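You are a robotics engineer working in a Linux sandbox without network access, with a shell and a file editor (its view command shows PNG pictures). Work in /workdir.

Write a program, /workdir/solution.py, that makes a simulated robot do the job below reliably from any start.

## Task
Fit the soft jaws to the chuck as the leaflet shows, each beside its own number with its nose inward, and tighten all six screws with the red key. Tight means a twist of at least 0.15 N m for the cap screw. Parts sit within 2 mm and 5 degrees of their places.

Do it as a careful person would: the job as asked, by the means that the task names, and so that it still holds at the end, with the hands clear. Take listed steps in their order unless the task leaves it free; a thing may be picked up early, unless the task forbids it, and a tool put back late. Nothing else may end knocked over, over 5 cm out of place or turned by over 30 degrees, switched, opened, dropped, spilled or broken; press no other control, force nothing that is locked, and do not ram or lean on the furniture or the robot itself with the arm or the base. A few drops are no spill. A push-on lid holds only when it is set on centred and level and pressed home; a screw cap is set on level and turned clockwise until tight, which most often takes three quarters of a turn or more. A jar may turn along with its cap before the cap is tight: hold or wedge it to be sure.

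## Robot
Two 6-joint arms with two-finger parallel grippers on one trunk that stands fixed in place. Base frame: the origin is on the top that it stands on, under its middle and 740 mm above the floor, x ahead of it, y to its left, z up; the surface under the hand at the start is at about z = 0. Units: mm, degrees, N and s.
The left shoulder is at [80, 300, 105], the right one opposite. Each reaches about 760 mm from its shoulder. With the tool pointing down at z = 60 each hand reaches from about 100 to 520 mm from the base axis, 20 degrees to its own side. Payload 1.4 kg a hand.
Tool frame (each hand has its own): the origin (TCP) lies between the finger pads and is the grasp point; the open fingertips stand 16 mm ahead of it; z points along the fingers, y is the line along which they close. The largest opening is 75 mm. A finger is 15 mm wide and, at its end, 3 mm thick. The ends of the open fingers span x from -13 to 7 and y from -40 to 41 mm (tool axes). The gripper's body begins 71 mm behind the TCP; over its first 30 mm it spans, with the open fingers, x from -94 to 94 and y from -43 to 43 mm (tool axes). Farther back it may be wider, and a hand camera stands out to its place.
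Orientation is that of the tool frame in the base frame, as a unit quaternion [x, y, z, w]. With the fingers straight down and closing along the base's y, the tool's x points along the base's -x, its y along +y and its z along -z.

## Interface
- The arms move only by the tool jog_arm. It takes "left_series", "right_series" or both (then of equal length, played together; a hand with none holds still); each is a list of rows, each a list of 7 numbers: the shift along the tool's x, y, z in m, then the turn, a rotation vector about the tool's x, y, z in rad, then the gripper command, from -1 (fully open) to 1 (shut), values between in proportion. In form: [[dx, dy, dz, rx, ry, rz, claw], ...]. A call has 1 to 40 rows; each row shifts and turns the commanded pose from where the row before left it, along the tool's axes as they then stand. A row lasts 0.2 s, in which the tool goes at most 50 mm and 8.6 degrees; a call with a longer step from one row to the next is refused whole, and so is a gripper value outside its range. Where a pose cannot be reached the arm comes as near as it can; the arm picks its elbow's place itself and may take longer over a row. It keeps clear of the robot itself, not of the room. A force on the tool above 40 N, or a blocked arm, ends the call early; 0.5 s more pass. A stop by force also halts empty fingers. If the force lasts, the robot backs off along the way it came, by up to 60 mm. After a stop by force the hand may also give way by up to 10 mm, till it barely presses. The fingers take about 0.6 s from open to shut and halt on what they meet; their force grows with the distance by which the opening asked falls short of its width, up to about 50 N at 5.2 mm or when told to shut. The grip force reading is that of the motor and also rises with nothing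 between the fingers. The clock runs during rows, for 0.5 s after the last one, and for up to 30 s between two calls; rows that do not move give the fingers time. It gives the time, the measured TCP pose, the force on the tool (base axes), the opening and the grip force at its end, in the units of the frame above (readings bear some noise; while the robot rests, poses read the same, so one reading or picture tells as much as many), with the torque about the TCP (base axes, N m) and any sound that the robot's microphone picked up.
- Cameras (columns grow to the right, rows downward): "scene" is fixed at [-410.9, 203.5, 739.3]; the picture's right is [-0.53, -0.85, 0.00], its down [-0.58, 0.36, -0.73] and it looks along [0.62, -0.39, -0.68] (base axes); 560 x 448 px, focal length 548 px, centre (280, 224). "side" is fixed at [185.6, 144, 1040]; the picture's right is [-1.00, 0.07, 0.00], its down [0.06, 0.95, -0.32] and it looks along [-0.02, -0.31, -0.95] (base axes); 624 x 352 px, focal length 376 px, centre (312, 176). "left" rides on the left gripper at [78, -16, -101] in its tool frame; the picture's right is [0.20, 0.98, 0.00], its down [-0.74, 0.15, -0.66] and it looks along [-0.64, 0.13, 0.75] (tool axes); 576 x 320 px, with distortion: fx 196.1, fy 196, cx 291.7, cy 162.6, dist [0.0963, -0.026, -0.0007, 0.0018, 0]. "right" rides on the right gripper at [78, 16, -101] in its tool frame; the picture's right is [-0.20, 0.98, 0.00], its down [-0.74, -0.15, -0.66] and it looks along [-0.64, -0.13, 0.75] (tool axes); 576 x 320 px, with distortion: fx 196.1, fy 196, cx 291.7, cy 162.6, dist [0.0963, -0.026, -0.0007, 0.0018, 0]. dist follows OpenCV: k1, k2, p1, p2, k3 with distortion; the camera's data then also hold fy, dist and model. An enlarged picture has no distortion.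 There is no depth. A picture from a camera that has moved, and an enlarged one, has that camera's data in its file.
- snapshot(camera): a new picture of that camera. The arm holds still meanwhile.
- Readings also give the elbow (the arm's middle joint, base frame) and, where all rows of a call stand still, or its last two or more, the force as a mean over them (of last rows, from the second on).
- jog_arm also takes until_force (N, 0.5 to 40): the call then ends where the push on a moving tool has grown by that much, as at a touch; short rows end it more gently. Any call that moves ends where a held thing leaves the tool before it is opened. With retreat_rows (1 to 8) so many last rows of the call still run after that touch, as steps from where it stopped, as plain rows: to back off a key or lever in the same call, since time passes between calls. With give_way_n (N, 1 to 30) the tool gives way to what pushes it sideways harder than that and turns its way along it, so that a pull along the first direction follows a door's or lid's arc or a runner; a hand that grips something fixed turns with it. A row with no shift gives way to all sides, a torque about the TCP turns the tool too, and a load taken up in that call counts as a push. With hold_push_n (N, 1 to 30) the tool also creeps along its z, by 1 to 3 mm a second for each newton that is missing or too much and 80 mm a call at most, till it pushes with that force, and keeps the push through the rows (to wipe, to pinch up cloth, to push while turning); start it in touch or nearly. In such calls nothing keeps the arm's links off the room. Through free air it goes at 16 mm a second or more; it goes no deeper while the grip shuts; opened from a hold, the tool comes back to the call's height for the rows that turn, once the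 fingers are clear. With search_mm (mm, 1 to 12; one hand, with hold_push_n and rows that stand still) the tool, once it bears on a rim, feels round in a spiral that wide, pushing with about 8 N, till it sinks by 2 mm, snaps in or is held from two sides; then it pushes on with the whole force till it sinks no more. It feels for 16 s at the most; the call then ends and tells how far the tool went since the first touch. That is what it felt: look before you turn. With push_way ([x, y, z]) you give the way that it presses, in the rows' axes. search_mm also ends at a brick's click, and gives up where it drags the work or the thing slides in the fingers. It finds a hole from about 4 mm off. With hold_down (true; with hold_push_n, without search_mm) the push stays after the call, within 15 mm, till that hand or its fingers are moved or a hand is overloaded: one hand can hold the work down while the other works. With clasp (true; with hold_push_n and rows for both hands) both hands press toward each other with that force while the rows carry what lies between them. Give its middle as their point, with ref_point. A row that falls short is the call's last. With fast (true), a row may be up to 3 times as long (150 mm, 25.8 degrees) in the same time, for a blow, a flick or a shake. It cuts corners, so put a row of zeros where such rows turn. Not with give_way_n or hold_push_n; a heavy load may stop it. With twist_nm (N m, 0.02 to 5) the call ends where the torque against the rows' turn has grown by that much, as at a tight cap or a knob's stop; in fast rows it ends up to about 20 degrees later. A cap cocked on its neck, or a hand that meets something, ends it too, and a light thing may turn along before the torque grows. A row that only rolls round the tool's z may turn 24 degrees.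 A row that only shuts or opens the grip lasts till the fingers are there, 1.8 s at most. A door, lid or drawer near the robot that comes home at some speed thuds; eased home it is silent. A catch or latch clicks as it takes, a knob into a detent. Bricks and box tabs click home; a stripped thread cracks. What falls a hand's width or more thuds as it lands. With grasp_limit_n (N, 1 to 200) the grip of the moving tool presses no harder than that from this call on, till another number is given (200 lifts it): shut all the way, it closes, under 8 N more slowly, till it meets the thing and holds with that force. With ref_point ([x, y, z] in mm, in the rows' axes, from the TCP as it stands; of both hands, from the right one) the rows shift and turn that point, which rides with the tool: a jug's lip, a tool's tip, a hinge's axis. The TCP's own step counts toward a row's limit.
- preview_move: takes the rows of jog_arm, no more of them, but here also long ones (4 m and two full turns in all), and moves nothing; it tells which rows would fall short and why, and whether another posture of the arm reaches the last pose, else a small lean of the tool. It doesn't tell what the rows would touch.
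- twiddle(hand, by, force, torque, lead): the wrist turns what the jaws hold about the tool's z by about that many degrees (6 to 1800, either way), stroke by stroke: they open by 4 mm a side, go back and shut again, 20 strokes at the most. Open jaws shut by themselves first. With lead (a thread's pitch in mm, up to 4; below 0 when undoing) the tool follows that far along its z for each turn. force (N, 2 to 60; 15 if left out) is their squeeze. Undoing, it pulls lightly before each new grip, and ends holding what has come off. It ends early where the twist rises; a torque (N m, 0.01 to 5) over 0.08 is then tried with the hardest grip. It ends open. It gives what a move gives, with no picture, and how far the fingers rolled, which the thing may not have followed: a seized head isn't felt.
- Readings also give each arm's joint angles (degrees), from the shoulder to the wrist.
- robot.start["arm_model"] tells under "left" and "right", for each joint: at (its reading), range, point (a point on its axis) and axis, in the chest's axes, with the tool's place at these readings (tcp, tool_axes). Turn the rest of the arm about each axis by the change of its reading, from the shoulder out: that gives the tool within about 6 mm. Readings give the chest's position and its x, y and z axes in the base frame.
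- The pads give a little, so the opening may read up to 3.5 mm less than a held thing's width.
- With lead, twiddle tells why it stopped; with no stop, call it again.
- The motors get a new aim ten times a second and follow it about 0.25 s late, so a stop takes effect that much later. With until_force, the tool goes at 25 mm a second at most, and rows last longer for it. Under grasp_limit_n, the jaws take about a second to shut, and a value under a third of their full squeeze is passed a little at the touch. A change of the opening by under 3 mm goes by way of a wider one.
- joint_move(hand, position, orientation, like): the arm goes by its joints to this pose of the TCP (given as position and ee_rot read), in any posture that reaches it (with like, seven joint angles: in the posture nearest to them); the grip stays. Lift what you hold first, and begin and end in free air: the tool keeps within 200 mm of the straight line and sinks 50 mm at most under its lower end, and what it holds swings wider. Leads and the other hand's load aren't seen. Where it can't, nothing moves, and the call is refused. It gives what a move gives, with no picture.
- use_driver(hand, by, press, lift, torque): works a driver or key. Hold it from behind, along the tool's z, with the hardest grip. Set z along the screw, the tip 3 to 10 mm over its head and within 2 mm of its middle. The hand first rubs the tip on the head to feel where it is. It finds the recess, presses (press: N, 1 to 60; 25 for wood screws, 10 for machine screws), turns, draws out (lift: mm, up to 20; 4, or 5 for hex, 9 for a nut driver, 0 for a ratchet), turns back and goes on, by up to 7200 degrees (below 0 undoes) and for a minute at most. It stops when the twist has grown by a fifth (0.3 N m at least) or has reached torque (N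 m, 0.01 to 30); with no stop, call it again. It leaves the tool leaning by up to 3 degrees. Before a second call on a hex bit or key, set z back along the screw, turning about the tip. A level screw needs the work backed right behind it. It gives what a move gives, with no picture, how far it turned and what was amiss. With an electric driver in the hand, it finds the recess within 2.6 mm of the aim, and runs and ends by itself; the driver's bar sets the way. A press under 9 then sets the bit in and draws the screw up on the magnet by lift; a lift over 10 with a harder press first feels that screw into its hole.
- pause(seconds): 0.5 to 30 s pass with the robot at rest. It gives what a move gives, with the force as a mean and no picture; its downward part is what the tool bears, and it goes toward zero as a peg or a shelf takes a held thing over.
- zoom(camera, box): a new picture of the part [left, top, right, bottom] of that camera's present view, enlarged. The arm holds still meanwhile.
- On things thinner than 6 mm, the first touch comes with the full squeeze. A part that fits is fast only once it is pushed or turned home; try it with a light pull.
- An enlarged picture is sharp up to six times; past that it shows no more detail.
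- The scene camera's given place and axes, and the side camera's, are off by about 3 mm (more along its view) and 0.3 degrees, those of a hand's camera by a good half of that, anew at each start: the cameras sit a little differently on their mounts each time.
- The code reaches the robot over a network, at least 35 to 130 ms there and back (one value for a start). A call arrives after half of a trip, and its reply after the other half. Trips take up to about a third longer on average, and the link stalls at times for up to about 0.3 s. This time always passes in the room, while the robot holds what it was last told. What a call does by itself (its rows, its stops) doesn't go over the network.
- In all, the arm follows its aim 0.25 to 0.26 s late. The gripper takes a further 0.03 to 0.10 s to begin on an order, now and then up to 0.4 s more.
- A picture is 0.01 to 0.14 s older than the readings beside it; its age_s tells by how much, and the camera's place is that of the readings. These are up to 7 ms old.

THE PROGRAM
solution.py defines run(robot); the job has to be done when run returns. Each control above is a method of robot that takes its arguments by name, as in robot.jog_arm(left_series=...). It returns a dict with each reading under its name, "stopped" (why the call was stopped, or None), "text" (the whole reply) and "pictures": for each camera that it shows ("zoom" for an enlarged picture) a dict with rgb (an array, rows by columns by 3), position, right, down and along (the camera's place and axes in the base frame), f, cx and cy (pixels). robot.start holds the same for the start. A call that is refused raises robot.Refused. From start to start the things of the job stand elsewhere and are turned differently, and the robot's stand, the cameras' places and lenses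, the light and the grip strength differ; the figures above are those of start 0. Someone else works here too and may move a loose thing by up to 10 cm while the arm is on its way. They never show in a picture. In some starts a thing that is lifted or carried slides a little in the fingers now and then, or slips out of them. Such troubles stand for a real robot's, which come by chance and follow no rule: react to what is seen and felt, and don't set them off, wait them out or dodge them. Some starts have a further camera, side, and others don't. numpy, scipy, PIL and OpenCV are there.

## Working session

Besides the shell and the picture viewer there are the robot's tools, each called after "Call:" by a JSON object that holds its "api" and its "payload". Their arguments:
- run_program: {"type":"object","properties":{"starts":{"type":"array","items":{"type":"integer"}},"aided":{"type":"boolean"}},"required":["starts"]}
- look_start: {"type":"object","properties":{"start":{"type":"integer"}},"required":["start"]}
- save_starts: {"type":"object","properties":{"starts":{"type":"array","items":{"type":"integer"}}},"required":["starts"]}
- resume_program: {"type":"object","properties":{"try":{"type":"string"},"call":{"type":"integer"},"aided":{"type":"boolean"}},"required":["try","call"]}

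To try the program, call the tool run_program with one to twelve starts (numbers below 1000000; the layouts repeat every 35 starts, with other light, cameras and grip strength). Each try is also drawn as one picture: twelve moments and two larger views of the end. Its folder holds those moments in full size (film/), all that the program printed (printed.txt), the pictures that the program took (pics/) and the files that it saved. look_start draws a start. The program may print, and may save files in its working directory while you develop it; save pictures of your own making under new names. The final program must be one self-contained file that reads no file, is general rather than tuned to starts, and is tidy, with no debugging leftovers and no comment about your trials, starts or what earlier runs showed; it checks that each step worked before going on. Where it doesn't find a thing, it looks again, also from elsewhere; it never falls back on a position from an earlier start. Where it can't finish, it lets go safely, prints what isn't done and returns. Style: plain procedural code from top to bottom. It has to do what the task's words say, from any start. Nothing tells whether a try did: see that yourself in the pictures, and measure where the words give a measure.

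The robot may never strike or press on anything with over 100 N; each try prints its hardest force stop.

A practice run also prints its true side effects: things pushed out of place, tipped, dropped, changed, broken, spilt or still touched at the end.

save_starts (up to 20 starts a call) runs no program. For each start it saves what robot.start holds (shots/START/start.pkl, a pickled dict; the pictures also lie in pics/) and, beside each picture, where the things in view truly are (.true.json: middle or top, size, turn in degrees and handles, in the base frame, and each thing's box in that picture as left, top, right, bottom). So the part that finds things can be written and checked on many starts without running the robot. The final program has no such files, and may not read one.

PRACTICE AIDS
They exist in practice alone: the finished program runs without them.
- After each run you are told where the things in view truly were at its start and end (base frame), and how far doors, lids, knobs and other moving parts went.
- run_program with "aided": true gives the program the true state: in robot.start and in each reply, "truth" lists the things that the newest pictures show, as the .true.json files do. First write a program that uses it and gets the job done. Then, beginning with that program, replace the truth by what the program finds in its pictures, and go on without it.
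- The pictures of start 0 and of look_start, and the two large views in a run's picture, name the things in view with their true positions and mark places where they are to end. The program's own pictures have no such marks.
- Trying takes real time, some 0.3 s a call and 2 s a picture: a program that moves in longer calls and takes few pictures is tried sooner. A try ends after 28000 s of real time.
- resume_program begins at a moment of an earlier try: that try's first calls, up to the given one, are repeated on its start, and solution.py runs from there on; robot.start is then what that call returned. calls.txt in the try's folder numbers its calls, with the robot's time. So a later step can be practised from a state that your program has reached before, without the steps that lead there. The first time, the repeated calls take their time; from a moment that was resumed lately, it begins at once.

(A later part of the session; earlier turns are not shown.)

```bash
cd /workdir/dev; cat m2.py m3.py
```

```text
from m1 import *

# ---------------------------------------------------------------- fitting outlines to pictures
# An outline is an array with a row per edge point: place, tangent, outward direction, the colour
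# weights by which the inside exceeds the outside (zeros: any contrast), and the normal of its face.

DARK, LIGHT, ANY = (-.33, -.34, -.33), (.33, .34, .33), (0, 0, 0)
HUES = [(1, -.7, -.3), (.5, .5, -1), (-1, .2, .8)]


def edge_rows(places, tangents, outward, colour, face):
    places = np.atleast_2d(places)
    return np.hstack([np.broadcast_to(np.asarray(a, float), places.shape) for a in (places, tangents, outward, colour, face)])


def ring(middle, radius, colour, n=24, start=0, end=360, face=UP):
    a = (start + (end - start) * (np.arange(n) + .5) / n) * DEG
    out = np.c_[np.cos(a), np.sin(a), 0 * a]
    return edge_rows(np.array(middle) + radius * out, np.cross(UP, out), out, colour, face)


def segment(a, b, outward, colour, n=6, face=(0, 0, 0)):
    a, b = np.array(a, float), np.array(b, float)
    return edge_rows(a + (b - a) * (np.arange(n)[:, None] + 1) / (n + 1), unit(b - a), outward, colour, face)


def patch(middle, u, v, colour, n=6, sides=(0, 1, 2, 3)):
    """The border of a rectangle with half sides u and v; it faces along u x v."""
    middle, u, v = (np.array(a, float) for a in (middle, u, v))
    borders = [(u, v), (v, u), (-u, v), (-v, u)]
    return np.vstack([segment(middle + o - t, middle + o + t, unit(o), colour, n, unit(np.cross(u, v))) for o, t in [borders[k] for k in sides]])


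def barrel(eye, radius, low, high, colour, n=8):
    """The two silhouette lines of a cylinder about the z axis, seen from eye."""
    toward = np.arctan2(eye[1], eye[0]) / DEG
    half = np.arccos(min(1, radius / max(np.hypot(eye[0], eye[1]), 1e-6))) / DEG
    return np.vstack([segment(polar(radius, a, low), polar(radius, a, high), polar(1, a), colour, n) for a in (toward - half, toward + half)])


def pixels(picture, X):
    return picture.f * X[..., :2] / np.maximum(X[..., 2:], 10) + [picture.cx - .5, picture.cy - .5]


def project(picture, points):
    return pixels(picture, apply(inverse(picture.pose), points))


def rays(picture, u):
    u = np.asarray(u, float)
    d = np.concatenate([(u - [picture.cx - .5, picture.cy - .5]) / picture.f, np.ones(u.shape[:-1] + (1,))], -1)
    return unit(d @ picture.pose[:3, :3].T)


def at_height(picture, u, z):
    d, eye = rays(picture, u), picture.pose[:3, 3]
    return eye + d * (z - eye[2]) / np.minimum(d[..., 2:], -1e-3)


def sample(image, u):
    grid_u = u.reshape(u.shape[0], -1, 2).astype("f4")
    return cv2.remap(image, grid_u[..., 0], grid_u[..., 1], cv2.INTER_LINEAR, borderMode=cv2.BORDER_REPLICATE).reshape(*u.shape[:-1], -1)


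def in_sight(picture, X):
    """Which points of the camera's frame lie in the picture and are not behind the hand."""
    u = pixels(picture, X)
    h, w = picture.rgb.shape[:2]
    ok = (X[..., 2] > 20) & (u[..., 0] > 3) & (u[..., 0] < w - 4) & (u[..., 1] > 3) & (u[..., 1] < h - 4)
    ok[ok] = picture.hidden[u[ok][:, 1].astype(int), u[ok][:, 0].astype(int)] == 0
    return ok


def lay_outline(picture, T, outline):
    """The outline's points that the picture can show: rows, their numbers, pixels and outward normals."""
    C = inverse(picture.pose) @ T
    eye = inverse(C)[:3, 3]
    rows = outline(eye) if callable(outline) else outline
    X = apply(C, rows[:, :3])
    faced = (unit(eye - rows[:, :3]) * rows[:, 12:]).sum(1) >= .12 * np.abs(rows[:, 12:]).max(1)
    index = np.nonzero(faced & in_sight(picture, X))[0]
    rows, X = rows[index], X[index]
    u = pixels(picture, X)
    along, out = (pixels(picture, X + .05 * rows[:, k:k + 3] @ C[:3, :3].T) - u for k in (3, 6))
    normal = unit(along[:, ::-1] * [1, -1])
    return rows, index, u, normal * np.where((normal * out).sum(1) < 0, -1, 1)[:, None]


def contrast(change, colour, share):
    return np.where(np.abs(colour).sum(1)[:, None] > 0, np.einsum("nkc,nc->nk", change, colour), share * np.linalg.norm(change, axis=2))


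def blurred(picture, sigma):
    if sigma not in picture.blurs:
        picture.blurs[sigma] = cv2.GaussianBlur(picture.rgb.astype("f4"), (0, 0), sigma)
    return picture.blurs[sigma]


def find_edges(picture, u, normal, colour, reach):
    """Distance along each normal to the best edge within reach, and its strength."""
    s = np.arange(-int(reach * 2) - 3, int(reach * 2) + 4) / 2
    line, side = u[:, None] + s[None, :, None] * normal[:, None], 1.5 * (normal[:, ::-1] * [1, -1])[:, None]
    profile = sum(sample(blurred(picture, 1.), line + k * side) for k in (-1, 0, 1)) / 3
    g, s = contrast((profile[:, :-4] - profile[:, 4:]) / 2, colour, .58), s[2:-2]
    peak = (g[:, 1:-1] >= g[:, :-2]) & (g[:, 1:-1] > g[:, 2:])
    merit = np.sqrt(np.maximum(g[:, 1:-1], 0)) * (1 - .5 * (s[1:-1] / (reach + .5)) ** 2)
    k, i = np.argmax(np.where(peak, merit, -1), axis=1) + 1, np.arange(len(u))
    a, b, c, peak = g[i, k - 1], g[i, k], g[i, k + 1], peak[i, k - 1]
    return s[k] + peak * .25 * (a - c) / np.minimum(a - 2 * b + c, -1e-6), b * peak


def edge_slopes(picture, T, places, targets, normal):
    """Pixel misses of outline points, and how they change with a small move of the thing."""
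    C = inverse(picture.pose) @ T
    X = apply(C, places)
    g = (picture.f / X[:, 2:] * np.c_[normal, -(normal * X[:, :2]).sum(1) / X[:, 2]]) @ C[:3, :3]
    return ((targets - pixels(picture, X)) * normal).sum(1), np.c_[g, np.cross(places, g)]


def fit(pictures, prior, outline, spread, start=None, reaches=(9, 6, 4, 2.5, 2.5), weak=1.2):
    """The pose that lays the outline on the pictures' edges. spread: trust in the prior (mm, degrees)."""
    T = prior if start is None else start
    trust = np.diag(1 / np.r_[spread[:3], np.array(spread[3:]) * DEG] ** 2)
    for reach in reaches:
        found, shown = [], 0
        for picture in pictures:
            rows, index, u, normal = lay_outline(picture, T, outline)
            shown += len(rows)
            if len(rows):
                s, strength = find_edges(picture, u, normal, rows[:, 9:12], reach)
                k = strength > weak
                found.append((picture, rows[k, :3], (u + s[:, None] * normal)[k], normal[k], np.minimum(strength[k] / (4 * weak), 1), index[k]))
        if sum(len(f[1]) for f in found) < 6:
            return Bag(pose=T, share=0., count=0, shown=shown, doubt=np.full(6, 99.), found=[])
        for k in range(4):
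            H, b, misses = trust.copy(), -trust @ between(prior, T), []
            for picture, places, targets, normal, weight, _ in found:
                miss, J = edge_slopes(picture, T, places, targets, normal)
                weight = weight / (1 + (miss / (reach * (.4 if k else .8))) ** 2) ** 2
                H += J.T @ (J * weight[:, None])
                b += J.T @ (weight * miss)
                misses.append(miss)
            T = T @ nudge(np.linalg.solve(H, b))
    count = int((np.abs(np.concatenate(misses)) < 1.2).sum())
    return Bag(pose=T, share=count / shown, count=count, shown=shown, found=found, information=H,
               doubt=np.sqrt(np.diag(np.linalg.inv(H))) / [1, 1, 1, DEG, DEG, DEG])


def slide(picture, poses, outline, span, level=None):
    """Of these poses, each slid over the picture by up to span pixels, the best on its edges: (score, pose)."""
    sigma = max(1., round(span / 12))
    image = blurred(picture, sigma)
    slope = [cv2.Sobel(image, -1, 1 - k, k) * (sigma / 8) * (picture.hidden == 0)[..., None] for k in (0, 1)]
    for g in slope:
        g[[0, -1]] = g[:, [0, -1]] = 0
    steps = np.arange(-np.ceil(span / sigma), np.ceil(span / sigma) + 1) * sigma
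    shifts = np.c_[tuple(grid(steps, steps))]
    best, eye = (-1., poses[0]), picture.pose[:3, 3]
    open_view = Bag(**{**vars(picture), "hidden": np.zeros_like(picture.hidden)})
    for T in poses:
        rows, _, u, normal = lay_outline(open_view, T, outline)
        if len(rows) < 8:
            continue
        where = u[:, None] + shifts
        change = -sum(sample(slope[k], where) * normal[:, k, None, None] for k in (0, 1))
        score = np.tanh(contrast(change, rows[:, 9:12], .3) / 5).sum(0) / (len(rows) + 8)
        k = np.argmax(score)
        if score[k] > best[0]:
            middle = apply(T, rows[:, :3].mean(0))
            target = project(picture, middle) + shifts[k]
            moved = eye + rays(picture, target) * np.linalg.norm(middle - eye) if level is None else at_height(picture, target, middle[2])
            best = score[k], shifted(T, moved - middle)
    return best


def hand_shapes(gap):
    """Convex pieces of the hand, in the tool's frame."""
    finger = np.array([[6, 0, 17], [6, 3, 17], [-6, 0, 17], [-6, 3, 17], [7, 0, -50], [7, 23, -50], [-60, 0, -27], [-60, 16, -27], [-97, 0, -42], [-97, 23, -42], [-97, 23, -55], [-97, 0, -55]], float) + [0, gap / 2, 0]
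    wide = max(43, gap / 2 + 24)
    return [finger, finger * [1, -1, 1], np.c_[tuple(grid([-97, 8], [-wide, wide], [-76, -50]))]]


def cover(picture, points, margin=0, mask=None):
    """Mark the convex hull of these points as hidden."""
    mask = picture.hidden if mask is None else mask
    hull = cv2.convexHull(np.clip(project(picture, points), -8000, 8000).round().astype("i4"))
    cv2.fillConvexPoly(mask, hull, 1)
    if margin:
        cv2.polylines(mask, [hull], True, 1, 2 * int(margin) + 1)


def prepare(picture, mount=None):
    picture.blurs, picture.hidden = {}, np.zeros(picture.rgb.shape[:2], "u1")
    if mount is not None:
        for shape in hand_shapes(picture.gap):
            cover(picture, apply(picture.pose @ inverse(mount), shape), 2 + picture.f / 110)
    return picture


def drum(eye, radius, low, high, colour, n=8, ends=(1, 1), chamfer=0.):
    """The silhouette of a cylinder about the z axis, with its lower and upper end where asked."""
    toward = np.arctan2(eye[1], eye[0]) / DEG
    rows = [barrel(eye, radius, low, high, colour, n)]
    for z, wanted, near in ((low, ends[0], eye[2] > low), (high, ends[1], eye[2] < high)):
        if wanted:
            middle = toward + (0 if near else 180)
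            rows.append(ring((0, 0, z), radius - chamfer, colour, 10, middle - 75, middle + 75, (0, 0, 0)))
    return np.vstack(rows)


def unless_overlapped(rows, eye, inside):
    """Turn away the rows whose line of sight passes through another piece."""
    way = unit(rows[:, :3] - eye)
    crossed = inside(rows[:, None, :3] + np.arange(-45, 45, 1.5)[:, None] * way[:, None]).any(1)
    rows[crossed, 12:] = way[crossed]
    return rows


def in_drum(radius, low, high):
    return lambda P: (P[..., 0] ** 2 + P[..., 1] ** 2 < radius ** 2) & (P[..., 2] > low) & (P[..., 2] < high)


def rounded_box(eye, middle, half, radius, colour, counts):
    """The silhouette lines of a box with rounded edges."""
    core, rows = np.array(half, float) - radius, []
    for k in range(3):
        i, j, axis = (k + 1) % 3, (k + 2) % 3, np.eye(3)[k]
        for si, sj in zip(*grid((-1, 1), (-1, 1))):
            corner = np.zeros(3)
            corner[i], corner[j] = si * core[i], sj * core[j]
            view = (eye - middle - corner) * (1 - axis)
            out = unit(np.cross(axis, view))
            out *= np.sign(out[i] * si + out[j] * sj)
            lean = radius / max(np.linalg.norm(view), radius)
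            out = out * np.sqrt(1 - lean ** 2) + unit(view) * lean
            on_rim = out[i] * si > -.02 and out[j] * sj > -.02
            place = middle + corner + radius * out
            rows.append(segment(place - axis * core[k], place + axis * core[k], out, colour, counts[k], (0, 0, 0) if on_rim else -unit(view)))
    for signs in np.c_[tuple(grid(*[(-1, 1)] * 3))]:
        view = eye - middle - signs * core
        across, lean = unit(np.cross(view, UP)), radius / max(np.linalg.norm(view), radius)
        out = polar(np.sqrt(1 - lean ** 2), np.arange(0, 360, 15), lean) @ [across, np.cross(unit(view), across), unit(view)]
        rows.append(edge_rows(middle + signs * core + radius * out, unit(np.cross(view, out)), out, colour, -unit(view) * (out * signs < 0).any(1)[:, None]))
    return np.vstack(rows)
from m2 import *

# ---------------------------------------------------------------- the things of the job
# Each thing has an outline for the cameras and solids (frame, half sides, corner radius) for the planner.

CHUCK_TOP, SEAT, HOLE = 55.5, 6.5, 13.
SCREW, SHANK, KEY = 35., 27., 110.
PLATE, BLOCK = 6., 20.
BLOCK_HOLES = np.c_[tuple(grid((-45, 0, 45), (-25, 25), (BLOCK,)))]
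RED, TAN = HUES[0], (.8, .2, -1)


def solid(middle, half, radius=0., R=np.eye(3)):
    return frame(middle, R), np.array(half, float), radius


def post(radius, low, high):
    return solid((0, 0, (low + high) / 2), (radius, radius, (high - low) / 2), radius)


def rod(a, b, radius):
    way = unit(b - a)
    side = unit(np.cross(way, [.3, .9, .1]))
    return solid((a + b) / 2, (radius, radius, np.linalg.norm(b - a) / 2 + radius / 2), radius, np.c_[side, np.cross(way, side), way])


def make_chuck(pose):
    rows, solids = [], [post(82.5, -CHUCK_TOP, 0), solid((0, 0, PLATE / 2 - CHUCK_TOP), (95, 95, PLATE / 2))]
    for k in range(3):
        rows += [patch(polar(62, 30 + 120 * k), (10, 0, 0), (0, 9, 0), HUES[k]), ring(polar(58, 78 + 120 * k), 7.5, DARK),
                 ring((0, 0, -.8), 82.5, ANY, 14, 120 * k + 14, 120 * k + 106)]
        rows += [ring(polar(r, 120 * k, 8), 3.45, DARK, 10) for r in (42, 68)]
        solids.append(solid(polar(55, 120 * k, 4), (28, 13, 4), 0, spin(2, 120 * k * DEG)))
    return Bag(kind="chuck", pose=pose, outline=np.vstack(rows), solids=solids)


def seat_of(chuck, k):
    return chuck.pose @ flat(*polar(55, 120 * k, SEAT), 120 * k + 180)


def make_jaw(k, pose):
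    """Its origin lies under the middle between the holes; x points to the nose."""
    rows = [ring((x, 0, 30), 8, ANY, 16) for x in (-HOLE, HOLE)]
    rows += [patch((0, 0, 30), (4.8, 0, 0), (0, 9.9, 0), HUES[k]), patch((3.4, 0, 30), (29.6, 0, 0), (0, 13.1, 0), ANY, 8, (1, 2, 3)),
             patch((-26.1, 0, 17.3), (0, -12, 0), (0, 0, 11.8), HUES[k]), segment((43, -5, 24.5), (43, 5, 24.5), (1, 0, 0), ANY, 3, UP)]
    for s in (-1, 1):
        rows += [patch((0, s * 13.1, 16.5), (-s * 9, 0, 0), (0, 0, 8.9), HUES[k], 5),
                 segment((-26, s * 13.1, .6), (25, s * 13.1, .6), -UP, ANY, 6, (0, s, 0)),
                 segment((-26.1, s * 13.1, 4), (-26.1, s * 13.1, 30), (-1, 0, 0), ANY, 5, (0, s, 0)),
                 segment((33, s * 13.1, 24.5), (43, s * 5, 24.5), (.6, s * .8, 0), ANY, 4, UP),
                 segment((33, s * 13.1, 4), (43, s * 5, 4), -UP, ANY, 4, (.6, s * .8, 0))]
    return Bag(kind="jaw", number=k, pose=pose, placed=False, outline=np.vstack(rows), solids=[solid((3.5, 0, 15), (29.5, 13, 15)), solid((34, 0, 14.5), (9, 9, 10.5), 5)])


def screw_outline(sunk, eye):
    """A screw with its tip at the origin, of which the lowest part may be out of sight."""
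    if sunk > SHANK:
        return drum(eye, 6.42, sunk, SCREW, DARK, 5, (0, 1), .15)
    shank = drum(eye, 3.93, sunk, SHANK, DARK, 14, (sunk == 0, 0), .45)
    head = drum(eye, 6.42, SHANK, SCREW, DARK, 5, (1, 1), .15)
    return np.vstack([unless_overlapped(shank, eye, in_drum(7, SHANK - .5, SCREW)), unless_overlapped(head, eye, in_drum(4.5, 0, SHANK - 1))])


def make_screw(pose, sunk=0.):
    return Bag(kind="screw", pose=pose, sunk=sunk, placed=False, tries=0, berth=-4 * (pose[2, 2] < .5),
               outline=partial(screw_outline, sunk), solids=[post(4, 0, SHANK), post(6.5, SHANK, SCREW)])


def hex_shaft(eye, low, high):
    """The two silhouette lines of the key's shaft."""
    angles = 30 + 60 * np.arange(6)
    side = np.sign((polar(1, angles + 30) * (eye - polar(3, angles + 30))).sum(1))
    return np.vstack([segment(polar(3.45, a, low), polar(3.45, a, high), polar(1, a), ANY, 24) for a in angles[side != np.roll(side, 1)]])


def key_outline(sunk, eye):
    """The key with its tip at the origin and its handle along x. In the hand, the fingers hide a part of the handle."""
    middle, half = np.array([0, 0, KEY - 10]), np.array([39.8, 8.9, 10])

    def in_handle(P):
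        return (np.abs(P - middle) < half).all(-1)
    handle = unless_overlapped(rounded_box(eye, middle, half, 6, RED, (14, 6, 6)), eye, in_drum(7.5, 79, 90))
    shown = (sunk > 0) | (handle[:, 0] < -22) | (handle[:, 2] > KEY - 8) & (handle[:, 1] * np.sign(eye[1]) < 3)
    return np.vstack([handle[shown], unless_overlapped(drum(eye, 7, 79, 90, RED, 5, (1, 0), .3), eye, in_handle),
                      unless_overlapped(hex_shaft(eye, max(sunk, 5), 79), eye, lambda P: in_handle(P) | in_drum(7.5, 79, 92)(P))])


def make_key(pose, sunk=0.):
    return Bag(kind="key", pose=pose, outline=partial(key_outline, sunk), solids=[post(3.5, 0, 80), post(7, 80, 92), solid((0, 0, KEY - 10), (40, 9, 10))])


def make_holder(key):
    return Bag(kind="holder", pose=key.pose @ frame(-10 * UP), solids=[solid((0, 0, 22), (24, 24, 23))])


def make_block(pose):
    """The wooden block with six holes for screws."""
    rows = [patch((0, 0, BLOCK), (68.5, 0, 0), (0, 49.5, 0), TAN, 12)] + [ring(hole, 4.2, DARK, 8) for hole in BLOCK_HOLES]
    return Bag(kind="block", pose=pose, outline=np.vstack(rows), solids=[solid((0, 0, BLOCK / 2), (70, 50, BLOCK / 2))])


def make_leaflet(pose, berth):
    """A folded card that stands like a roof; its ridge runs along x."""
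    return Bag(kind="leaflet", pose=pose, berth=berth, solids=[solid((0, s * 38, 130), (218, 10, 143), 0, spin(0, s * 20 * DEG)) for s in (-1, 1)])


def make_wall(chuck, leaflet):
    """The chuck's plate lies square on the bench, whose wall is behind the leaflet."""
    yaw = yaw_of(leaflet.pose) + wrap(yaw_of(chuck.pose) - yaw_of(leaflet.pose), 90)
    return Bag(kind="wall", pose=flat(*chuck.pose[:2, 3], 0, yaw), solids=[solid((0, 540, 400), (1200, 100, 400))])


def corners(thing, pose=None):
    """Points whose hull holds the thing."""
    points = []
    for T, half, radius in thing.solids:
        a, z = grid(np.arange(22.5, 360, 45) * DEG, (-half[2], half[2]))
        out = np.c_[np.cos(a), np.sin(a)]
        points.append(apply(T, np.c_[np.sign(out) * (half[:2] - radius) + 1.08 * radius * out, z]))
    return apply(thing.pose if pose is None else pose, np.vstack(points))


def middle_of(thing):
    points = corners(thing, np.eye(4))
    return apply(thing.pose, (points.min(0) + points.max(0)) / 2)


def cover_thing(picture, thing, margin=2.):
    for part in thing.solids:
        cover(picture, corners(Bag(pose=thing.pose, solids=[part])), margin * picture.f / 150)


def view(arm, points, pad=8, hide=()):
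    """An enlarged picture of these points, with the hand, its load and the given things masked."""
    picture = prepare(look(arm, points, pad), arm.mount)
    for thing in hide:
        cover_thing(picture, thing)
    return picture


def outline_points(thing):
    return apply(thing.pose, thing.outline[:, :3]) if thing.kind == "chuck" else corners(thing)


# ---------------------------------------------------------------- calibration
# The joints read a few degrees off. Sightings of one fixed thing from many sides tell by how much.

def note_sighting(arm, picture, found):
    seen = inverse(picture.pose) @ found.pose
    tool = inverse(arm.mount @ seen)
    lever = np.block([[tool[:3, :3], np.cross(tool[:3, 3], tool[:3, :3].T).T], [np.zeros((3, 3)), tool[:3, :3]]])
    scatter = 2 * np.linalg.inv(found.information) + lever @ np.diag([.4 ** 2] * 3 + [(.15 * DEG) ** 2] * 3) @ lever.T
    arm.samples.append((picture.q, seen, np.linalg.inv(np.linalg.cholesky(scatter))))


def calibrate(arm, thing, height):
    q, seen, whiten = (np.array(a) for a in zip(*arm.samples))
    x, y = thing.pose[:2, 3]
    guess = flat(x, y, height, yaw_of(thing.pose))
    spread = np.array([.3, 1, 1.5, 3, 3, 3, .01, .3, .3, .7, .7, .01, 2, 2, 2, .3, .3, .3, 50, 50, 5, 20])

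    def misses(v, lenience):
        arm.bias, arm.sag = v[:6] * DEG, v[6:12] * DEG
        arm.mount = arm.stated_mount @ nudge(np.r_[v[12:15], v[15:18] * DEG])
        thing.pose, arm.lift = guess @ flat(v[18], v[19], 0, v[21]), v[20]
        D = inverse(true_pose(arm, q) @ arm.mount @ seen) @ thing.pose
        e = np.einsum("nij,nj->ni", whiten, np.c_[D[:, :3, 3], turn_of(D[:, :3, :3])])
        size = np.linalg.norm(e, axis=1, keepdims=True)
        return np.r_[(e / np.sqrt(1 + lenience * size ** 2)).ravel(), v / spread]
    v = np.zeros(len(spread))
    for lenience in (0, 1 / 36):
        v = least_squares(misses, v, x_scale=spread, max_nfev=20, args=(lenience,)).x
    misses(v, lenience)
```

```bash
cd /workdir/dev; cat m5.py m6.py
```

```text
from m4 import *

# ---------------------------------------------------------------- looking round


def wide_view(arm):
    return prepare(look(arm, box=[0, 0, *arm.size]), arm.mount)


def peaks(picture, colour, sigma, least, most=12):
    """Pixels of small patches that stand out in this colour, strongest first."""
    plane = picture.rgb.astype("f4") @ np.array(colour, "f4")
    if colour is DARK:
        plane = -60 * np.log(15 - plane)
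    blob = cv2.GaussianBlur(plane, (0, 0), sigma) - cv2.GaussianBlur(plane, (0, 0), 3 * sigma)
    blob[picture.hidden > 0] = 0
    width = 2 * int(2.5 * sigma) + 1
    v, u = np.nonzero((blob >= cv2.dilate(blob, np.ones((width, width)))) & (blob > least))
    order = np.argsort(-blob[v, u])[:most]
    return np.c_[u, v][order].astype(float)


def spot_chuck(picture):
    """The best place for the chuck that pairs of coloured labels suggest: (score, pose)."""
    chuck, best = make_chuck(np.eye(4)), (0., None)
    labels = [polar(62, 30 + 120 * k) for k in range(3)]
    spots = [at_height(picture, peaks(picture, HUES[k], 2.5, 14, 8), CHUCK_TOP) for k in range(3)]
    for k in range(3):
        known = labels[(k + 1) % 3] - labels[k]
        for a in spots[k]:
            for b in spots[(k + 1) % 3]:
                if abs(np.linalg.norm(b - a) / np.linalg.norm(known) - 1) < .25 and np.linalg.norm(a - picture.pose[:3, 3]) < 520:
                    yaw = (np.arctan2(*(b - a)[1::-1]) - np.arctan2(*known[1::-1])) / DEG
                    T = flat(*(a + b) / 2, yaw) @ frame(-labels[k] - known / 2)
                    found = fit([picture], T, chuck.outline, (20, 20, 20, 4, 4, 6), reaches=(6, 4, 2.5, 2))
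                    if found.count > best[0]:
                        best = found.count, found.pose
    return best


def table_map(pictures, middle, half, step, z=0.):
    """The pictures laid on a level plane: their colours (NaN where unseen) and the plane's points."""
    axis = np.arange(-half, half + 1, step)
    points = np.stack([*np.meshgrid(middle[0] + axis, middle[1] + axis), np.full((len(axis),) * 2, z)], -1)
    layers = []
    for picture in pictures:
        X = apply(inverse(picture.pose), points)
        layers.append(np.where(in_sight(picture, X)[..., None], sample(blurred(picture, 1.), pixels(picture, X)), np.nan))
    return np.array(layers), points


def spot_leaflet(pictures, chuck):
    """The card stands behind the chuck and faces the robot. Its foot is a long straight border between the table and white paper."""
    layers, points = table_map(pictures, chuck.pose[:2, 3], 480, 4.)
    white, n = layers.min(-1), len(points)
    seen = np.isfinite(white)
    white = (np.nansum(white, 0) / np.maximum(seen.sum(0), 1)).astype("f4")
    planes = np.dstack([white, seen.any(0).astype("f4")])
    best = (0., None)
    for yaw in np.arctan2(*chuck.pose[1::-1, 3]) / DEG + np.arange(-160, 21, 2):
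        M = cv2.getRotationMatrix2D(((n - 1) / 2,) * 2, yaw, 1)
        turned = cv2.warpAffine(planes, M, (n, n))

        def mean(width, dx, dy):
            box = np.roll(cv2.blur(turned, (width, 4)), (-dy, -dx), (0, 1))
            return box[..., 0] / np.maximum(box[..., 1], .01), box[..., 1]
        (paper, a), (table, b) = mean(105, 0, 3), mean(105, 0, -2)
        score = (paper - table) * np.minimum(np.minimum(a, b) / .7, 1)
        for side in (-1, 1):
            (inner, a), (outer, b) = mean(5, side * 49, 3), mean(5, side * 57, 3)
            score += .2 * (inner - outer) * np.minimum(a, b)
        score[:n // 2 + 20] = score[n // 2 + 90:] = score[:, :n // 2 - 75] = score[:, n // 2 + 75:] = 0
        v, u = np.unravel_index(np.argmax(score), score.shape)
        if score[v, u] > best[0]:
            best = score[v, u], flat(*chuck.pose[:2, 3], 0, yaw) @ frame((4 * (u - (n - 1) / 2), 4 * (v - (n - 1) / 2) + 96, 0))
    return best


def lookout(arm, heading, radius=180., roll=0.):
    return frame(np.r_[arm.base, 0] + polar(radius, heading, 195.), facing(heading, radius / 9 - 12) @ spin(2, roll * DEG))


def bearing_of(arm, point):
    return np.arctan2(point[1] - arm.base[1], point[0] - arm.base[0]) / DEG


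def of_kind(arm, *kinds):
    return [t for t in arm.things if t.kind in kinds]


def locate(picture, thing, poses, reach, spread, level=True):
    """Search for the thing within reach (mm) of these poses, then fit it. spread as for fit."""
    scale = picture.f / np.linalg.norm(poses[0][:3, 3] - picture.pose[:3, 3])
    score, T = slide(picture, poses, thing.outline, reach * scale, level or None)
    coarse = max(4., reach * scale / 6)
    found = fit([picture], T, thing.outline, spread, reaches=(coarse, (coarse + 3) / 2, 3, 2.5, 2.5))
    found.score = score
    return found


def viewpoints(arm, point, spot, yaws, tilts, leans, margin):
    """Free poses from which the point lies at that spot of the tool's frame, with their joint readings."""
    yaw, tilt, lean = grid(bearing_of(arm, point) + np.array(yaws), tilts, leans)
    R = facing(yaw, tilt, lean)
    poses = frame(point - R @ np.array(spot, float), R)
    spare, free = rate(arm, poses, floor=arm.floor)
    poses = poses[(spare > 3) & (free > margin)]
    return poses, joints_for(arm, poses)


def spread_out(arm, poses, q, count):
    """That many of the poses, as unlike as can be, in an order that keeps the way short."""
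    chosen = [np.argmin(span(q, arm.q))]
    while len(chosen) < min(count, len(q)):
        chosen.append(np.argmax(np.min([np.linalg.norm((q - q[k]) * [1, 1.5, 1.5, 1, 1.2, .7], axis=1) for k in chosen], 0)))
    here, order = arm.q, []
    while chosen:
        order.append(chosen.pop(np.argmin(span(q[chosen], here))))
        here = q[order[-1]]
    return poses[order]


def sight(arm, thing, reach, hide=()):
    """Look at a thing that stands about where it is thought to be. Returns the picture and the fit."""
    picture = view(arm, outline_points(thing), 4 + reach, hide)
    return picture, locate(picture, thing, [thing.pose], reach, (reach, reach, reach, 4, 4, 5), False)


def calibrate_on(arm, thing, height, spot, count):
    point = apply(thing.pose, (0, 0, 0 if thing.kind == "chuck" else 20))
    poses, q = viewpoints(arm, point, spot, range(-105, 106, 15), (-10, 0, 10, 20, 30, 40, 50), (-25, -12, 0, 12, 25), 12)
    if len(poses) == 0:
        raise Trouble("no place to look at the " + thing.kind + " from")
    for T in spread_out(arm, poses, q, count):
        travel(arm, T)
        picture, found = sight(arm, thing, 14)
        dbg("cal", round(found.share, 2), found.count, between(thing.pose, found.pose)[:3], arm.q / DEG)
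        if found.share > .55 and found.count > 70:
            note_sighting(arm, picture, found)
            calibrate(arm, thing, height)
    dbg("calibrated", len(arm.samples), arm.bias / DEG, arm.sag / DEG, between(arm.stated_mount, arm.mount) / [1, 1, 1, DEG, DEG, DEG], thing.pose[:3, 3], yaw_of(thing.pose))


def find_chuck(arm):
    """Sweep the table with the hand's camera; find the chuck and the leaflet, and calibrate on the chuck."""
    here, pictures, chuck = true_pose(arm), [], None
    bearing, radius = bearing_of(arm, here[:3, 3]), np.linalg.norm(here[:2, 3] - arm.base)
    raised = frame(np.r_[arm.base, 0] + polar(radius - 15, bearing, max(here[2, 3], 150)), facing(bearing, 10))
    play(arm, eased(arm.aim, np.clip(joints_for(arm, np.array([raised, lookout(arm, bearing)])), LOW, HIGH), 12))
    for heading in (-45, -15, 10, 35, 60, 85):
        play(arm, eased(arm.aim, [joints_for(arm, lookout(arm, heading))], 12))
        pictures.append(wide_view(arm))
        count, T = spot_chuck(pictures[-1])
        if count > 130:
            chuck = make_chuck(T)
            picture, found = sight(arm, chuck, 5)
            note_sighting(arm, picture, found)
    if chuck is None:
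        raise Trouble("the chuck isn't found")
    calibrate(arm, chuck, CHUCK_TOP)
    leaflet = make_leaflet(np.eye(4), 25)
    arm.things += [chuck, leaflet]
    for berth in (25, 8):
        for picture in pictures:
            picture.pose = true_pose(arm, picture.q) @ arm.mount
        leaflet.pose, leaflet.berth = spot_leaflet(pictures, chuck)[1], berth
        dbg("leaflet", leaflet.pose[:2, 3], yaw_of(leaflet.pose))
        if berth == 25:
            calibrate_on(arm, chuck, CHUCK_TOP, (25, 0, 105), 9)
    arm.things.append(make_wall(chuck, leaflet))
    return chuck


def park(arm):
    """Fold the arm, then swing it away to its own side."""
    side, folded = 1 if arm.hand == "left" else -1, lookout(arm, arm.q[0] / DEG, 170)
    if side * arm.q[0] < 60 * DEG and rate(arm, folded[None], floor=arm.floor)[1][0] > 5:
        travel(arm, folded)
        play(arm, eased(arm.aim, route(arm, joints_for(arm, lookout(arm, side * 85, 170))), 12))
    travel(arm, lookout(arm, side * 100, 230))


def behind(picture, points, things):
    """Which of these points are hidden by the things."""
    eye = picture.pose[:3, 3]
    return distance(points[:, None] + np.linspace(0, 1, 80)[:, None] * (eye - points[:, None]), things).min(1) < 0


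def suspects(arm, picture, spots, height, far, screens):
    """The points at this height which these pixels show, unless too far off or behind things of those kinds."""
    points = at_height(picture, spots, height)
    points = points[np.linalg.norm(points - picture.pose[:3, 3], axis=1) < far]
    return points[~behind(picture, points, of_kind(arm, "mast", "leaflet", *screens))]


def box_about(point, half, low=0, high=0):
    return point + np.c_[tuple(grid((-half, half), (-half, half), (low, high)))]


def hue_number(colour):
    """Which of the three label colours this is most like."""
    tint = colour - colour.mean(-1, keepdims=True)
    return np.argmax(tint @ unit(np.array([[1, -.42, -.58], [.55, .4, -.95], [-1, .1, .9]])).T, -1)


def spot_jaw(arm, picture, k):
    """Enlarge each patch of this jaw's colour until one proves to be the jaw."""
    spots = peaks(picture, HUES[k], 2., 9, 14)
    spots = spots[hue_number(blurred(picture, 1.)[spots[:, 1].astype(int), spots[:, 0].astype(int)]) == k]
    for point in suspects(arm, picture, spots, 22, 560, ("chuck", "block", "key", "holder", "jaw"))[:3]:
        close, jaw = view(arm, box_about(point, 55), 2), make_jaw(k, np.eye(4))
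        found = locate(close, jaw, [flat(*point[:2], 0, yaw) for yaw in range(0, 360, 12)], 26, (20, 20, 10, 3, 3, 10))
        label = sample(blurred(close, 1.), project(close, apply(found.pose, np.c_[tuple(grid((-3, 3), (-8, 8), (30,)))]))[None])
        dbg("jaw?", k, point, round(found.score, 2), round(found.share, 2), found.count, found.pose[:3, 3], round(yaw_of(found.pose)))
        if found.share > .62 and found.count > 45 and hue_number(label[0].mean(0)) == k:
            jaw.pose = flat(*at_height(close, project(close, apply(found.pose, 24 * UP)), 24)[:2], 0, yaw_of(found.pose))
            return arm.things.append(jaw)


def spot_jaws(arm, picture):
    for k in {0, 1, 2} - {jaw.number for jaw in of_kind(arm, "jaw")}:
        spot_jaw(arm, picture, k)
    return len(of_kind(arm, "jaw")) == 3


def spot_key(arm, picture):
    """Enlarge each red patch until one proves to be the key's handle, standing in its holder."""
    for point in suspects(arm, picture, peaks(picture, RED, 4., 8, 8), KEY, 750, ("chuck", "jaw"))[:3]:
        close, key, bearing = view(arm, box_about(point, 50, -80, 15), 2), make_key(np.eye(4), 36), bearing_of(arm, point)
        found = locate(close, key, [flat(*point[:2], 10, bearing + yaw) for yaw in range(-84, 90, 12)], 35, (30, 30, 3, 1.5, 1.5, 10))
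        dbg("key?", point, round(found.score, 2), round(found.share, 2), found.count, found.pose[:3, 3], round(yaw_of(found.pose)))
        if found.share > .76 and found.count > 55:
            key.pose = flat(*at_height(close, project(close, apply(found.pose, (0, 0, 90))), 100)[:2], 10, yaw_of(found.pose))
            arm.things[:] = [t for t in arm.things if t.kind != "holder"] + [key, make_holder(key)]
            return True
    return False


def spot_block(arm, picture):
    """Enlarge each wide patch of the colour of wood until one proves to be the block."""
    for point in suspects(arm, picture, peaks(picture, TAN, 11., 12, 4), BLOCK, 600, ("chuck", "jaw", "key", "holder"))[:3]:
        layers, points = table_map([picture], point, 160, 4., BLOCK)
        tan = np.nan_to_num(layers[0] @ TAN, nan=-999)
        regions = cv2.connectedComponents((tan > (tan[38:43, 38:43].max() + np.median(tan[tan > -999])) / 2).astype("u1"))[1]
        wood = points[regions == regions[38:43, 38:43].max()]
        if 4500 < 16 * len(wood) < 24000:
            close, block = view(arm, box_about(wood.mean(0), 90), 2), make_block(np.eye(4))
            found = locate(close, block, [flat(*wood.mean(0)[:2], 0, yaw) for yaw in range(0, 180, 6)], 45, (30, 30, 3, 1, 1, 10))
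            dbg("block?", wood.mean(0), 16 * len(wood), round(found.score, 2), round(found.share, 2), found.count, found.pose[:3, 3], round(yaw_of(found.pose)))
            if found.share > .62 and found.count > 40:
                block.pose = flat(*at_height(close, project(close, apply(found.pose, BLOCK * UP)), BLOCK)[:2], 0, yaw_of(found.pose))
                return arm.things.append(block)


def rests(arm, point):
    """The ways in which a screw can stand, lean or lie about this point."""
    screws, ground = [], [0.]
    for chuck in of_kind(arm, "chuck"):
        out = np.abs(apply(inverse(chuck.pose), point)[:2]).max() - 95
        ground = [0.] * int(out > -12) + [PLATE] * int(out < 12)
    for block in of_kind(arm, "block"):
        local = apply(inverse(block.pose), point)[:2]
        out = np.abs(local) - (70, 50)
        for hole in apply(block.pose, BLOCK_HOLES[np.linalg.norm(BLOCK_HOLES[:, :2] - local, axis=1) < 34]):
            screws.append(make_screw(frame([*(hole + .25 * (point - hole))[:2], PLATE]), BLOCK - PLATE))
        if abs(out.max()) < 28:
            ways = [yaw_of(block.pose) + (180 * (local[k] > 0), 270 - 180 * (local[k] < 0))[k] for k in (0, 1) if abs(out[k]) < 28]
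            screws += [make_screw(flat(*point[:2], 16.5, way + more) @ frame(R=spin(1, 35 * DEG)) @ frame(-17.5 * UP)) for way in ways for more in (-20, 0, 20)]
        ground = ground * int(out.max() > -20) + [BLOCK] * int(out.max() < 5)
    for z in ground:
        screws += [make_screw(frame([*point[:2], z]))] * int(z < BLOCK)
        screws += [make_screw(flat(*point[:2], z + 5.4, yaw) @ frame(R=spin(1, 84 * DEG)) @ frame(-17.5 * UP)) for yaw in range(0, 360, 15)]
    return screws


def screw_view(arm, point, half):
    """An enlarged picture of a screw's place, with the chuck and its jaws masked where they stand in front."""
    picture = view(arm, box_about(point, half, -5, 5), 2, [jaw for jaw in of_kind(arm, "jaw") if jaw.placed and point[2] < CHUCK_TOP])
    if point[2] < CHUCK_TOP:
        cover(picture, apply(of_kind(arm, "chuck")[0].pose, polar(83.5, np.arange(0, 360, 10))))
    return picture


def darkness(picture, screw):
    """How bright the brighter parts of the screw's axis are, against what lies beside it."""
    rows, _, u, normal = lay_outline(picture, screw.pose, screw.outline)
    axis = apply(inverse(picture.pose) @ screw.pose, np.linspace(screw.sunk + 3, SCREW - 3, 12)[:, None] * UP)
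    axis = pixels(picture, axis[in_sight(picture, axis)])
    if len(u) == 0 or len(axis) == 0:
        return 9.
    inside, beside = (sample(blurred(picture, 1.5), p[None])[0].mean(1) for p in (axis, u + 5 * normal))
    return np.percentile(inside, 80) / np.median(beside)


def make_out_screw(arm, pictures, point, reach):
    """The screw, standing, leaning or lying, that best explains these pictures of the point, if any does."""
    lifted = [Bag(**{**vars(p), "rgb": 40 * np.log(25 + p.rgb.astype("f4")), "blurs": {}}) for p in pictures]
    best, screws = (.55, None), rests(arm, point)
    for upright, views in ((True, pictures), (False, lifted)):
        guesses = []
        for screw in [s for s in screws if (s.pose[2, 2] > .99) == upright and best[0] < .85]:
            scores, poses = zip(*[slide(p, [screw.pose], screw.outline, reach * p.f / np.linalg.norm(point - p.pose[:3, 3]), True) for p in views])
            screw.pose = poses[-1]
            guesses.append((np.mean(scores) - .015 * np.linalg.norm((poses[0] - poses[-1])[:3, 3]), screw))
        for score, screw in [guess for guess in sorted(guesses, key=lambda guess: -guess[0]) if guess[0] > .5][:1 if upright else 2]:
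            middle = middle_of(screw)
            poses = [flat(*middle, yaw) @ frame(-middle) @ screw.pose for yaw in ([0] if upright else range(-9, 10, 3))]
            found = locate(views[-1], screw, poses, 3, (1.5, 1.5, 1.5, 1, 1, 1) if upright else (1, 1, 1, 6, 4, 1))
            screw.pose = found.pose
            dbg("screw?", point, "score %.2f share %.2f n %d dark %.2f tilt %.0f sunk %d" % (score, found.share, found.count, darkness(pictures[-1], screw), np.arccos(min(1, screw.pose[2, 2])) / DEG, screw.sunk), middle_of(screw))
            if found.share > best[0] and found.count > 32 - 8 * len(pictures) and darkness(pictures[-1], screw) < 2 * found.share - .85:
                best = found.share, screw
    return best[1]


def stands_apart(picture, point):
    """Whether the dark patch at this point has lighter ground on most sides."""
    scale, image = picture.f / np.linalg.norm(point - picture.pose[:3, 3]), blurred(picture, 1.)
    light = sample(image, (project(picture, point) + polar(np.r_[0, np.full(16, 24 * scale)], 22.5 * np.arange(17))[:, :2])[None])[0].mean(1)
    return (light[1:] > 1.3 * light[0] + 3).sum() > 9


def spot_screws(arm, picture):
    """Enlarge each dark patch of about a screw's size."""
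    for point in suspects(arm, picture, peaks(picture, DARK, 2.2, 12, 40), 20, 520, ("jaw", "key", "holder")):
        known = [Bag(pose=s.pose, solids=s.solids, berth=7) for s in of_kind(arm, "screw")]
        bodies = [Bag(pose=c.pose, solids=c.solids[:1]) for c in of_kind(arm, "chuck")]
        if len(known) < 6 and 90 < np.linalg.norm(point[:2] - arm.base) < 720 and stands_apart(picture, point) and not behind(picture, point[None], known + bodies)[0]:
            screw = make_out_screw(arm, [screw_view(arm, point, 27)], point, 14)
            if screw and distance(middle_of(screw), known) > 0:
                arm.things.append(screw)
    return len(of_kind(arm, "screw")) == 6


def spot_tools(arm, picture):
    spot_jaws(arm, picture)
    if not of_kind(arm, "key"):
        spot_key(arm, picture)
    if not of_kind(arm, "block"):
        spot_block(arm, picture)
    return bool(of_kind(arm, "key") and of_kind(arm, "block"))


def survey(arm, middle, reach, spotter, stops):
    """Look over the table about a point, always from where most that is new shows, till the spotter has all it seeks."""
    off = np.c_[tuple(grid(*[np.arange(-reach, reach, 30)] * 2, (18,)))] + [*arm.dice.uniform(0, 30, 2), 0]
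    points, away = off + [*middle[:2], 0], np.linalg.norm(off, axis=1) / reach
    hidden = (distance(points, arm.things) < 0) | (apply(inverse(of_kind(arm, "leaflet")[0].pose), points)[:, 1] > 60)
    chance = np.maximum(1 - away ** 2, 0) ** 2 * ~hidden
    heading, radius, roll = grid(range(-105, 121, 15) if arm.hand == "right" else range(-130, -39, 15), (170, 240, 310, 380), range(-90, 91, 45))
    poses = lookout(arm, heading + arm.dice.uniform(-5, 5), radius, roll)
    spare, free = rate(arm, poses, floor=arm.floor)
    poses = poses[(spare > 1) & (free > 15)]
    X = apply(inverse(poses @ arm.mount), points)
    blank = prepare(Bag(rgb=np.zeros(arm.size[::-1]), pose=arm.mount, gap=arm.gap, **arm.lens), arm.mount)
    shown, q = in_sight(blank, X) & (np.linalg.norm(X, axis=2) < 460), joints_for(arm, poses)
    for _ in range(min(stops, len(poses))):
        k = np.argmax(shown @ chance / (1 + span(q, arm.q) / 400))
        travel(arm, poses[k])
        picture = wide_view(arm)
        dbg("lookout", arm.hand, poses[k][:3, 3], round(q[k, 5] / DEG), spotter.__name__, "%.1f of %.1f" % (shown[k] @ chance, chance.sum()))
        if spotter(arm, picture):
            return True
        chance[shown[k]] *= np.where(behind(picture, points[shown[k]], arm.things), .6, .12)
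        shown[k] = False
    return False
from m5 import *

# ---------------------------------------------------------------- holding things


def rate_stack(arm, poses, heights, gap, skip, floor=0.):
    """The least joint room and clearance over these heights above the poses."""
    ratings = np.array([rate(arm, shifted(poses, h * UP), gap, skip, False, floor) for h in heights])
    return ratings[:, 0].min(0), ratings[:, 1].min(0)


def merit(spare, free, enough=(12, 10)):
    return np.where((spare > 1.5) & (free > 1), np.minimum(spare / enough[0], 1) + np.minimum(free / enough[1], 1), -9)


def held_pose(arm):
    return true_pose(arm) @ arm.grip


def check_grip(arm, reach, spread, guesses=((np.eye(4),),)):
    """Measure how the thing lies in the hand."""
    thing = arm.held
    thing.pose = held_pose(arm)
    picture = prepare(look(arm, corners(thing), 8), None if thing.kind == "key" else arm.mount)
    found = max((locate(picture, thing, thing.pose @ slips, reach, spread, False) for slips in guesses), key=lambda found: found.share)
    dbg("in hand", round(found.share, 2), found.count, between(thing.pose, found.pose) / D6, "gap", arm.gap)
    if found.share > .55:
        arm.grip = inverse(true_pose(arm)) @ found.pose
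    return found.share > .55


def check_load(arm):
    """Look at the jaw or screw in the hand; if it isn't where it was, it has slid between the fingers."""
    if arm.held.kind == "jaw":
        return check_grip(arm, 5, (3, 3, 3, 3, 5, 3)) or check_grip(arm, 22, (10, 3, 10, 3, 20, 3))
    return check_grip(arm, 4, (.7, .5, .7, 1, 1.5, 1)) or check_grip(arm, 10, (4, .5, 4, 1, 15, 1))


def close_on(arm, thing, pose, widths):
    """Shut the fingers on a thing that stands at this pose; their opening tells whether they have it."""
    before = arm.gap
    set_gap(arm, 0)
    dbg("grasp", thing.kind, arm.gap, arm.reading[arm.hand + "_grip_force"])
    if not widths[0] < arm.gap < widths[1]:
        set_gap(arm, before)
        glide(arm, shifted(aimed_pose(arm) @ frame((0, 0, -30)), 15 * UP))
        lose(arm, thing, "wasn't caught")
    arm.held, arm.grip, thing.width = thing, inverse(true_pose(arm)) @ pose, min(arm.gap, widths[0] + 3)


def let_go(arm, gap):
    arm.held.pose = held_pose(arm)
    arm.held = None
    set_gap(arm, gap)


def tip_of(arm):
    return held_pose(arm)[:3, 3]


def held_yaw(arm, near):
    return near + wrap(yaw_of(held_pose(arm)) - near)


def station(place, yaw, push=0., lean=(0, 0, 0)):
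    """A pose for the held thing, with the millimetres by which to push on it there. lean: where its top leans to, in degrees."""
    return frame(place, turn(np.cross(UP, lean) * DEG) @ spin(2, yaw * DEG)), push


def steer(arm, stations, **options):
    """Bring the held thing through these stations; where the wrist can't bend far enough, it leans a little."""
    poses, pushes = (np.array(a) for a in zip(*stations))
    for _ in range(4):
        path = joints_for(arm, poses @ inverse(arm.grip))
        excess = np.clip(path[:, 3] - HIGH[3] + .1 * DEG * pushes, 0, 3 * DEG)
        poses[:, :3, :3] = spin(2, path[:, 0]) @ spin(1, -.8 * excess) @ spin(2, -path[:, 0]) @ poses[:, :3, :3]
    if room(path).min() < -2.5:
        raise Trouble("the " + arm.held.kind + " can't be brought there")
    return follow(arm, [q + push * pressing(arm, q, arm.grip[:3, 3]) if push else q for q, push in zip(path, pushes)], **options)


def swing(place, start, end, pace, push=0.):
    return [station(place, yaw, push) for yaw in np.linspace(start, end, int(np.ceil(abs(end - start) / pace + .01)) + 1)[1:]]


def straight(arm, level, yaw, step=4.):
    """Stations straight up or down from where the tip is."""
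    tip = tip_of(arm)
    return [station([*tip[:2], z], yaw) for z in np.linspace(tip[2], level, int(abs(level - tip[2]) / step) + 2)[1:]]


def goes_on_down(arm, level, yaw):
    """Whether a tip that is pushed on a hole's mouth at this level has found the way in."""
    tip = tip_of(arm)
    if tip[2] < level - 2.8:
        steer(arm, [station([*tip[:2], level - z], yaw, 6) for z in (2, 4, 6, 7)])
        dbg("   deeper", tip_of(arm)[2] - level)
    return tip_of(arm)[2] < level - 8


def set_down(arm, pose):
    """Stand the held thing on the table."""
    foot, yaw = pose[:3, 3], yaw_of(pose)
    travel(arm, shifted(pose, 35 * UP) @ inverse(arm.grip))
    check_load(arm)
    steer(arm, [station(foot + z * UP, yaw, push) for z, push in ((30, 0), (24, 0), (18, 0), (13, 0), (9, 0), (6, 0), (3, 0), (1, 1), (0, 3), (-1, 5), (-2, 6))])
    dbg("set down", tip_of(arm) - foot)
    steer(arm, [station(tip_of(arm), yaw)])
    let_go(arm, arm.gap + 20)
    glide(arm, shifted(aimed_pose(arm), 45 * UP))
```

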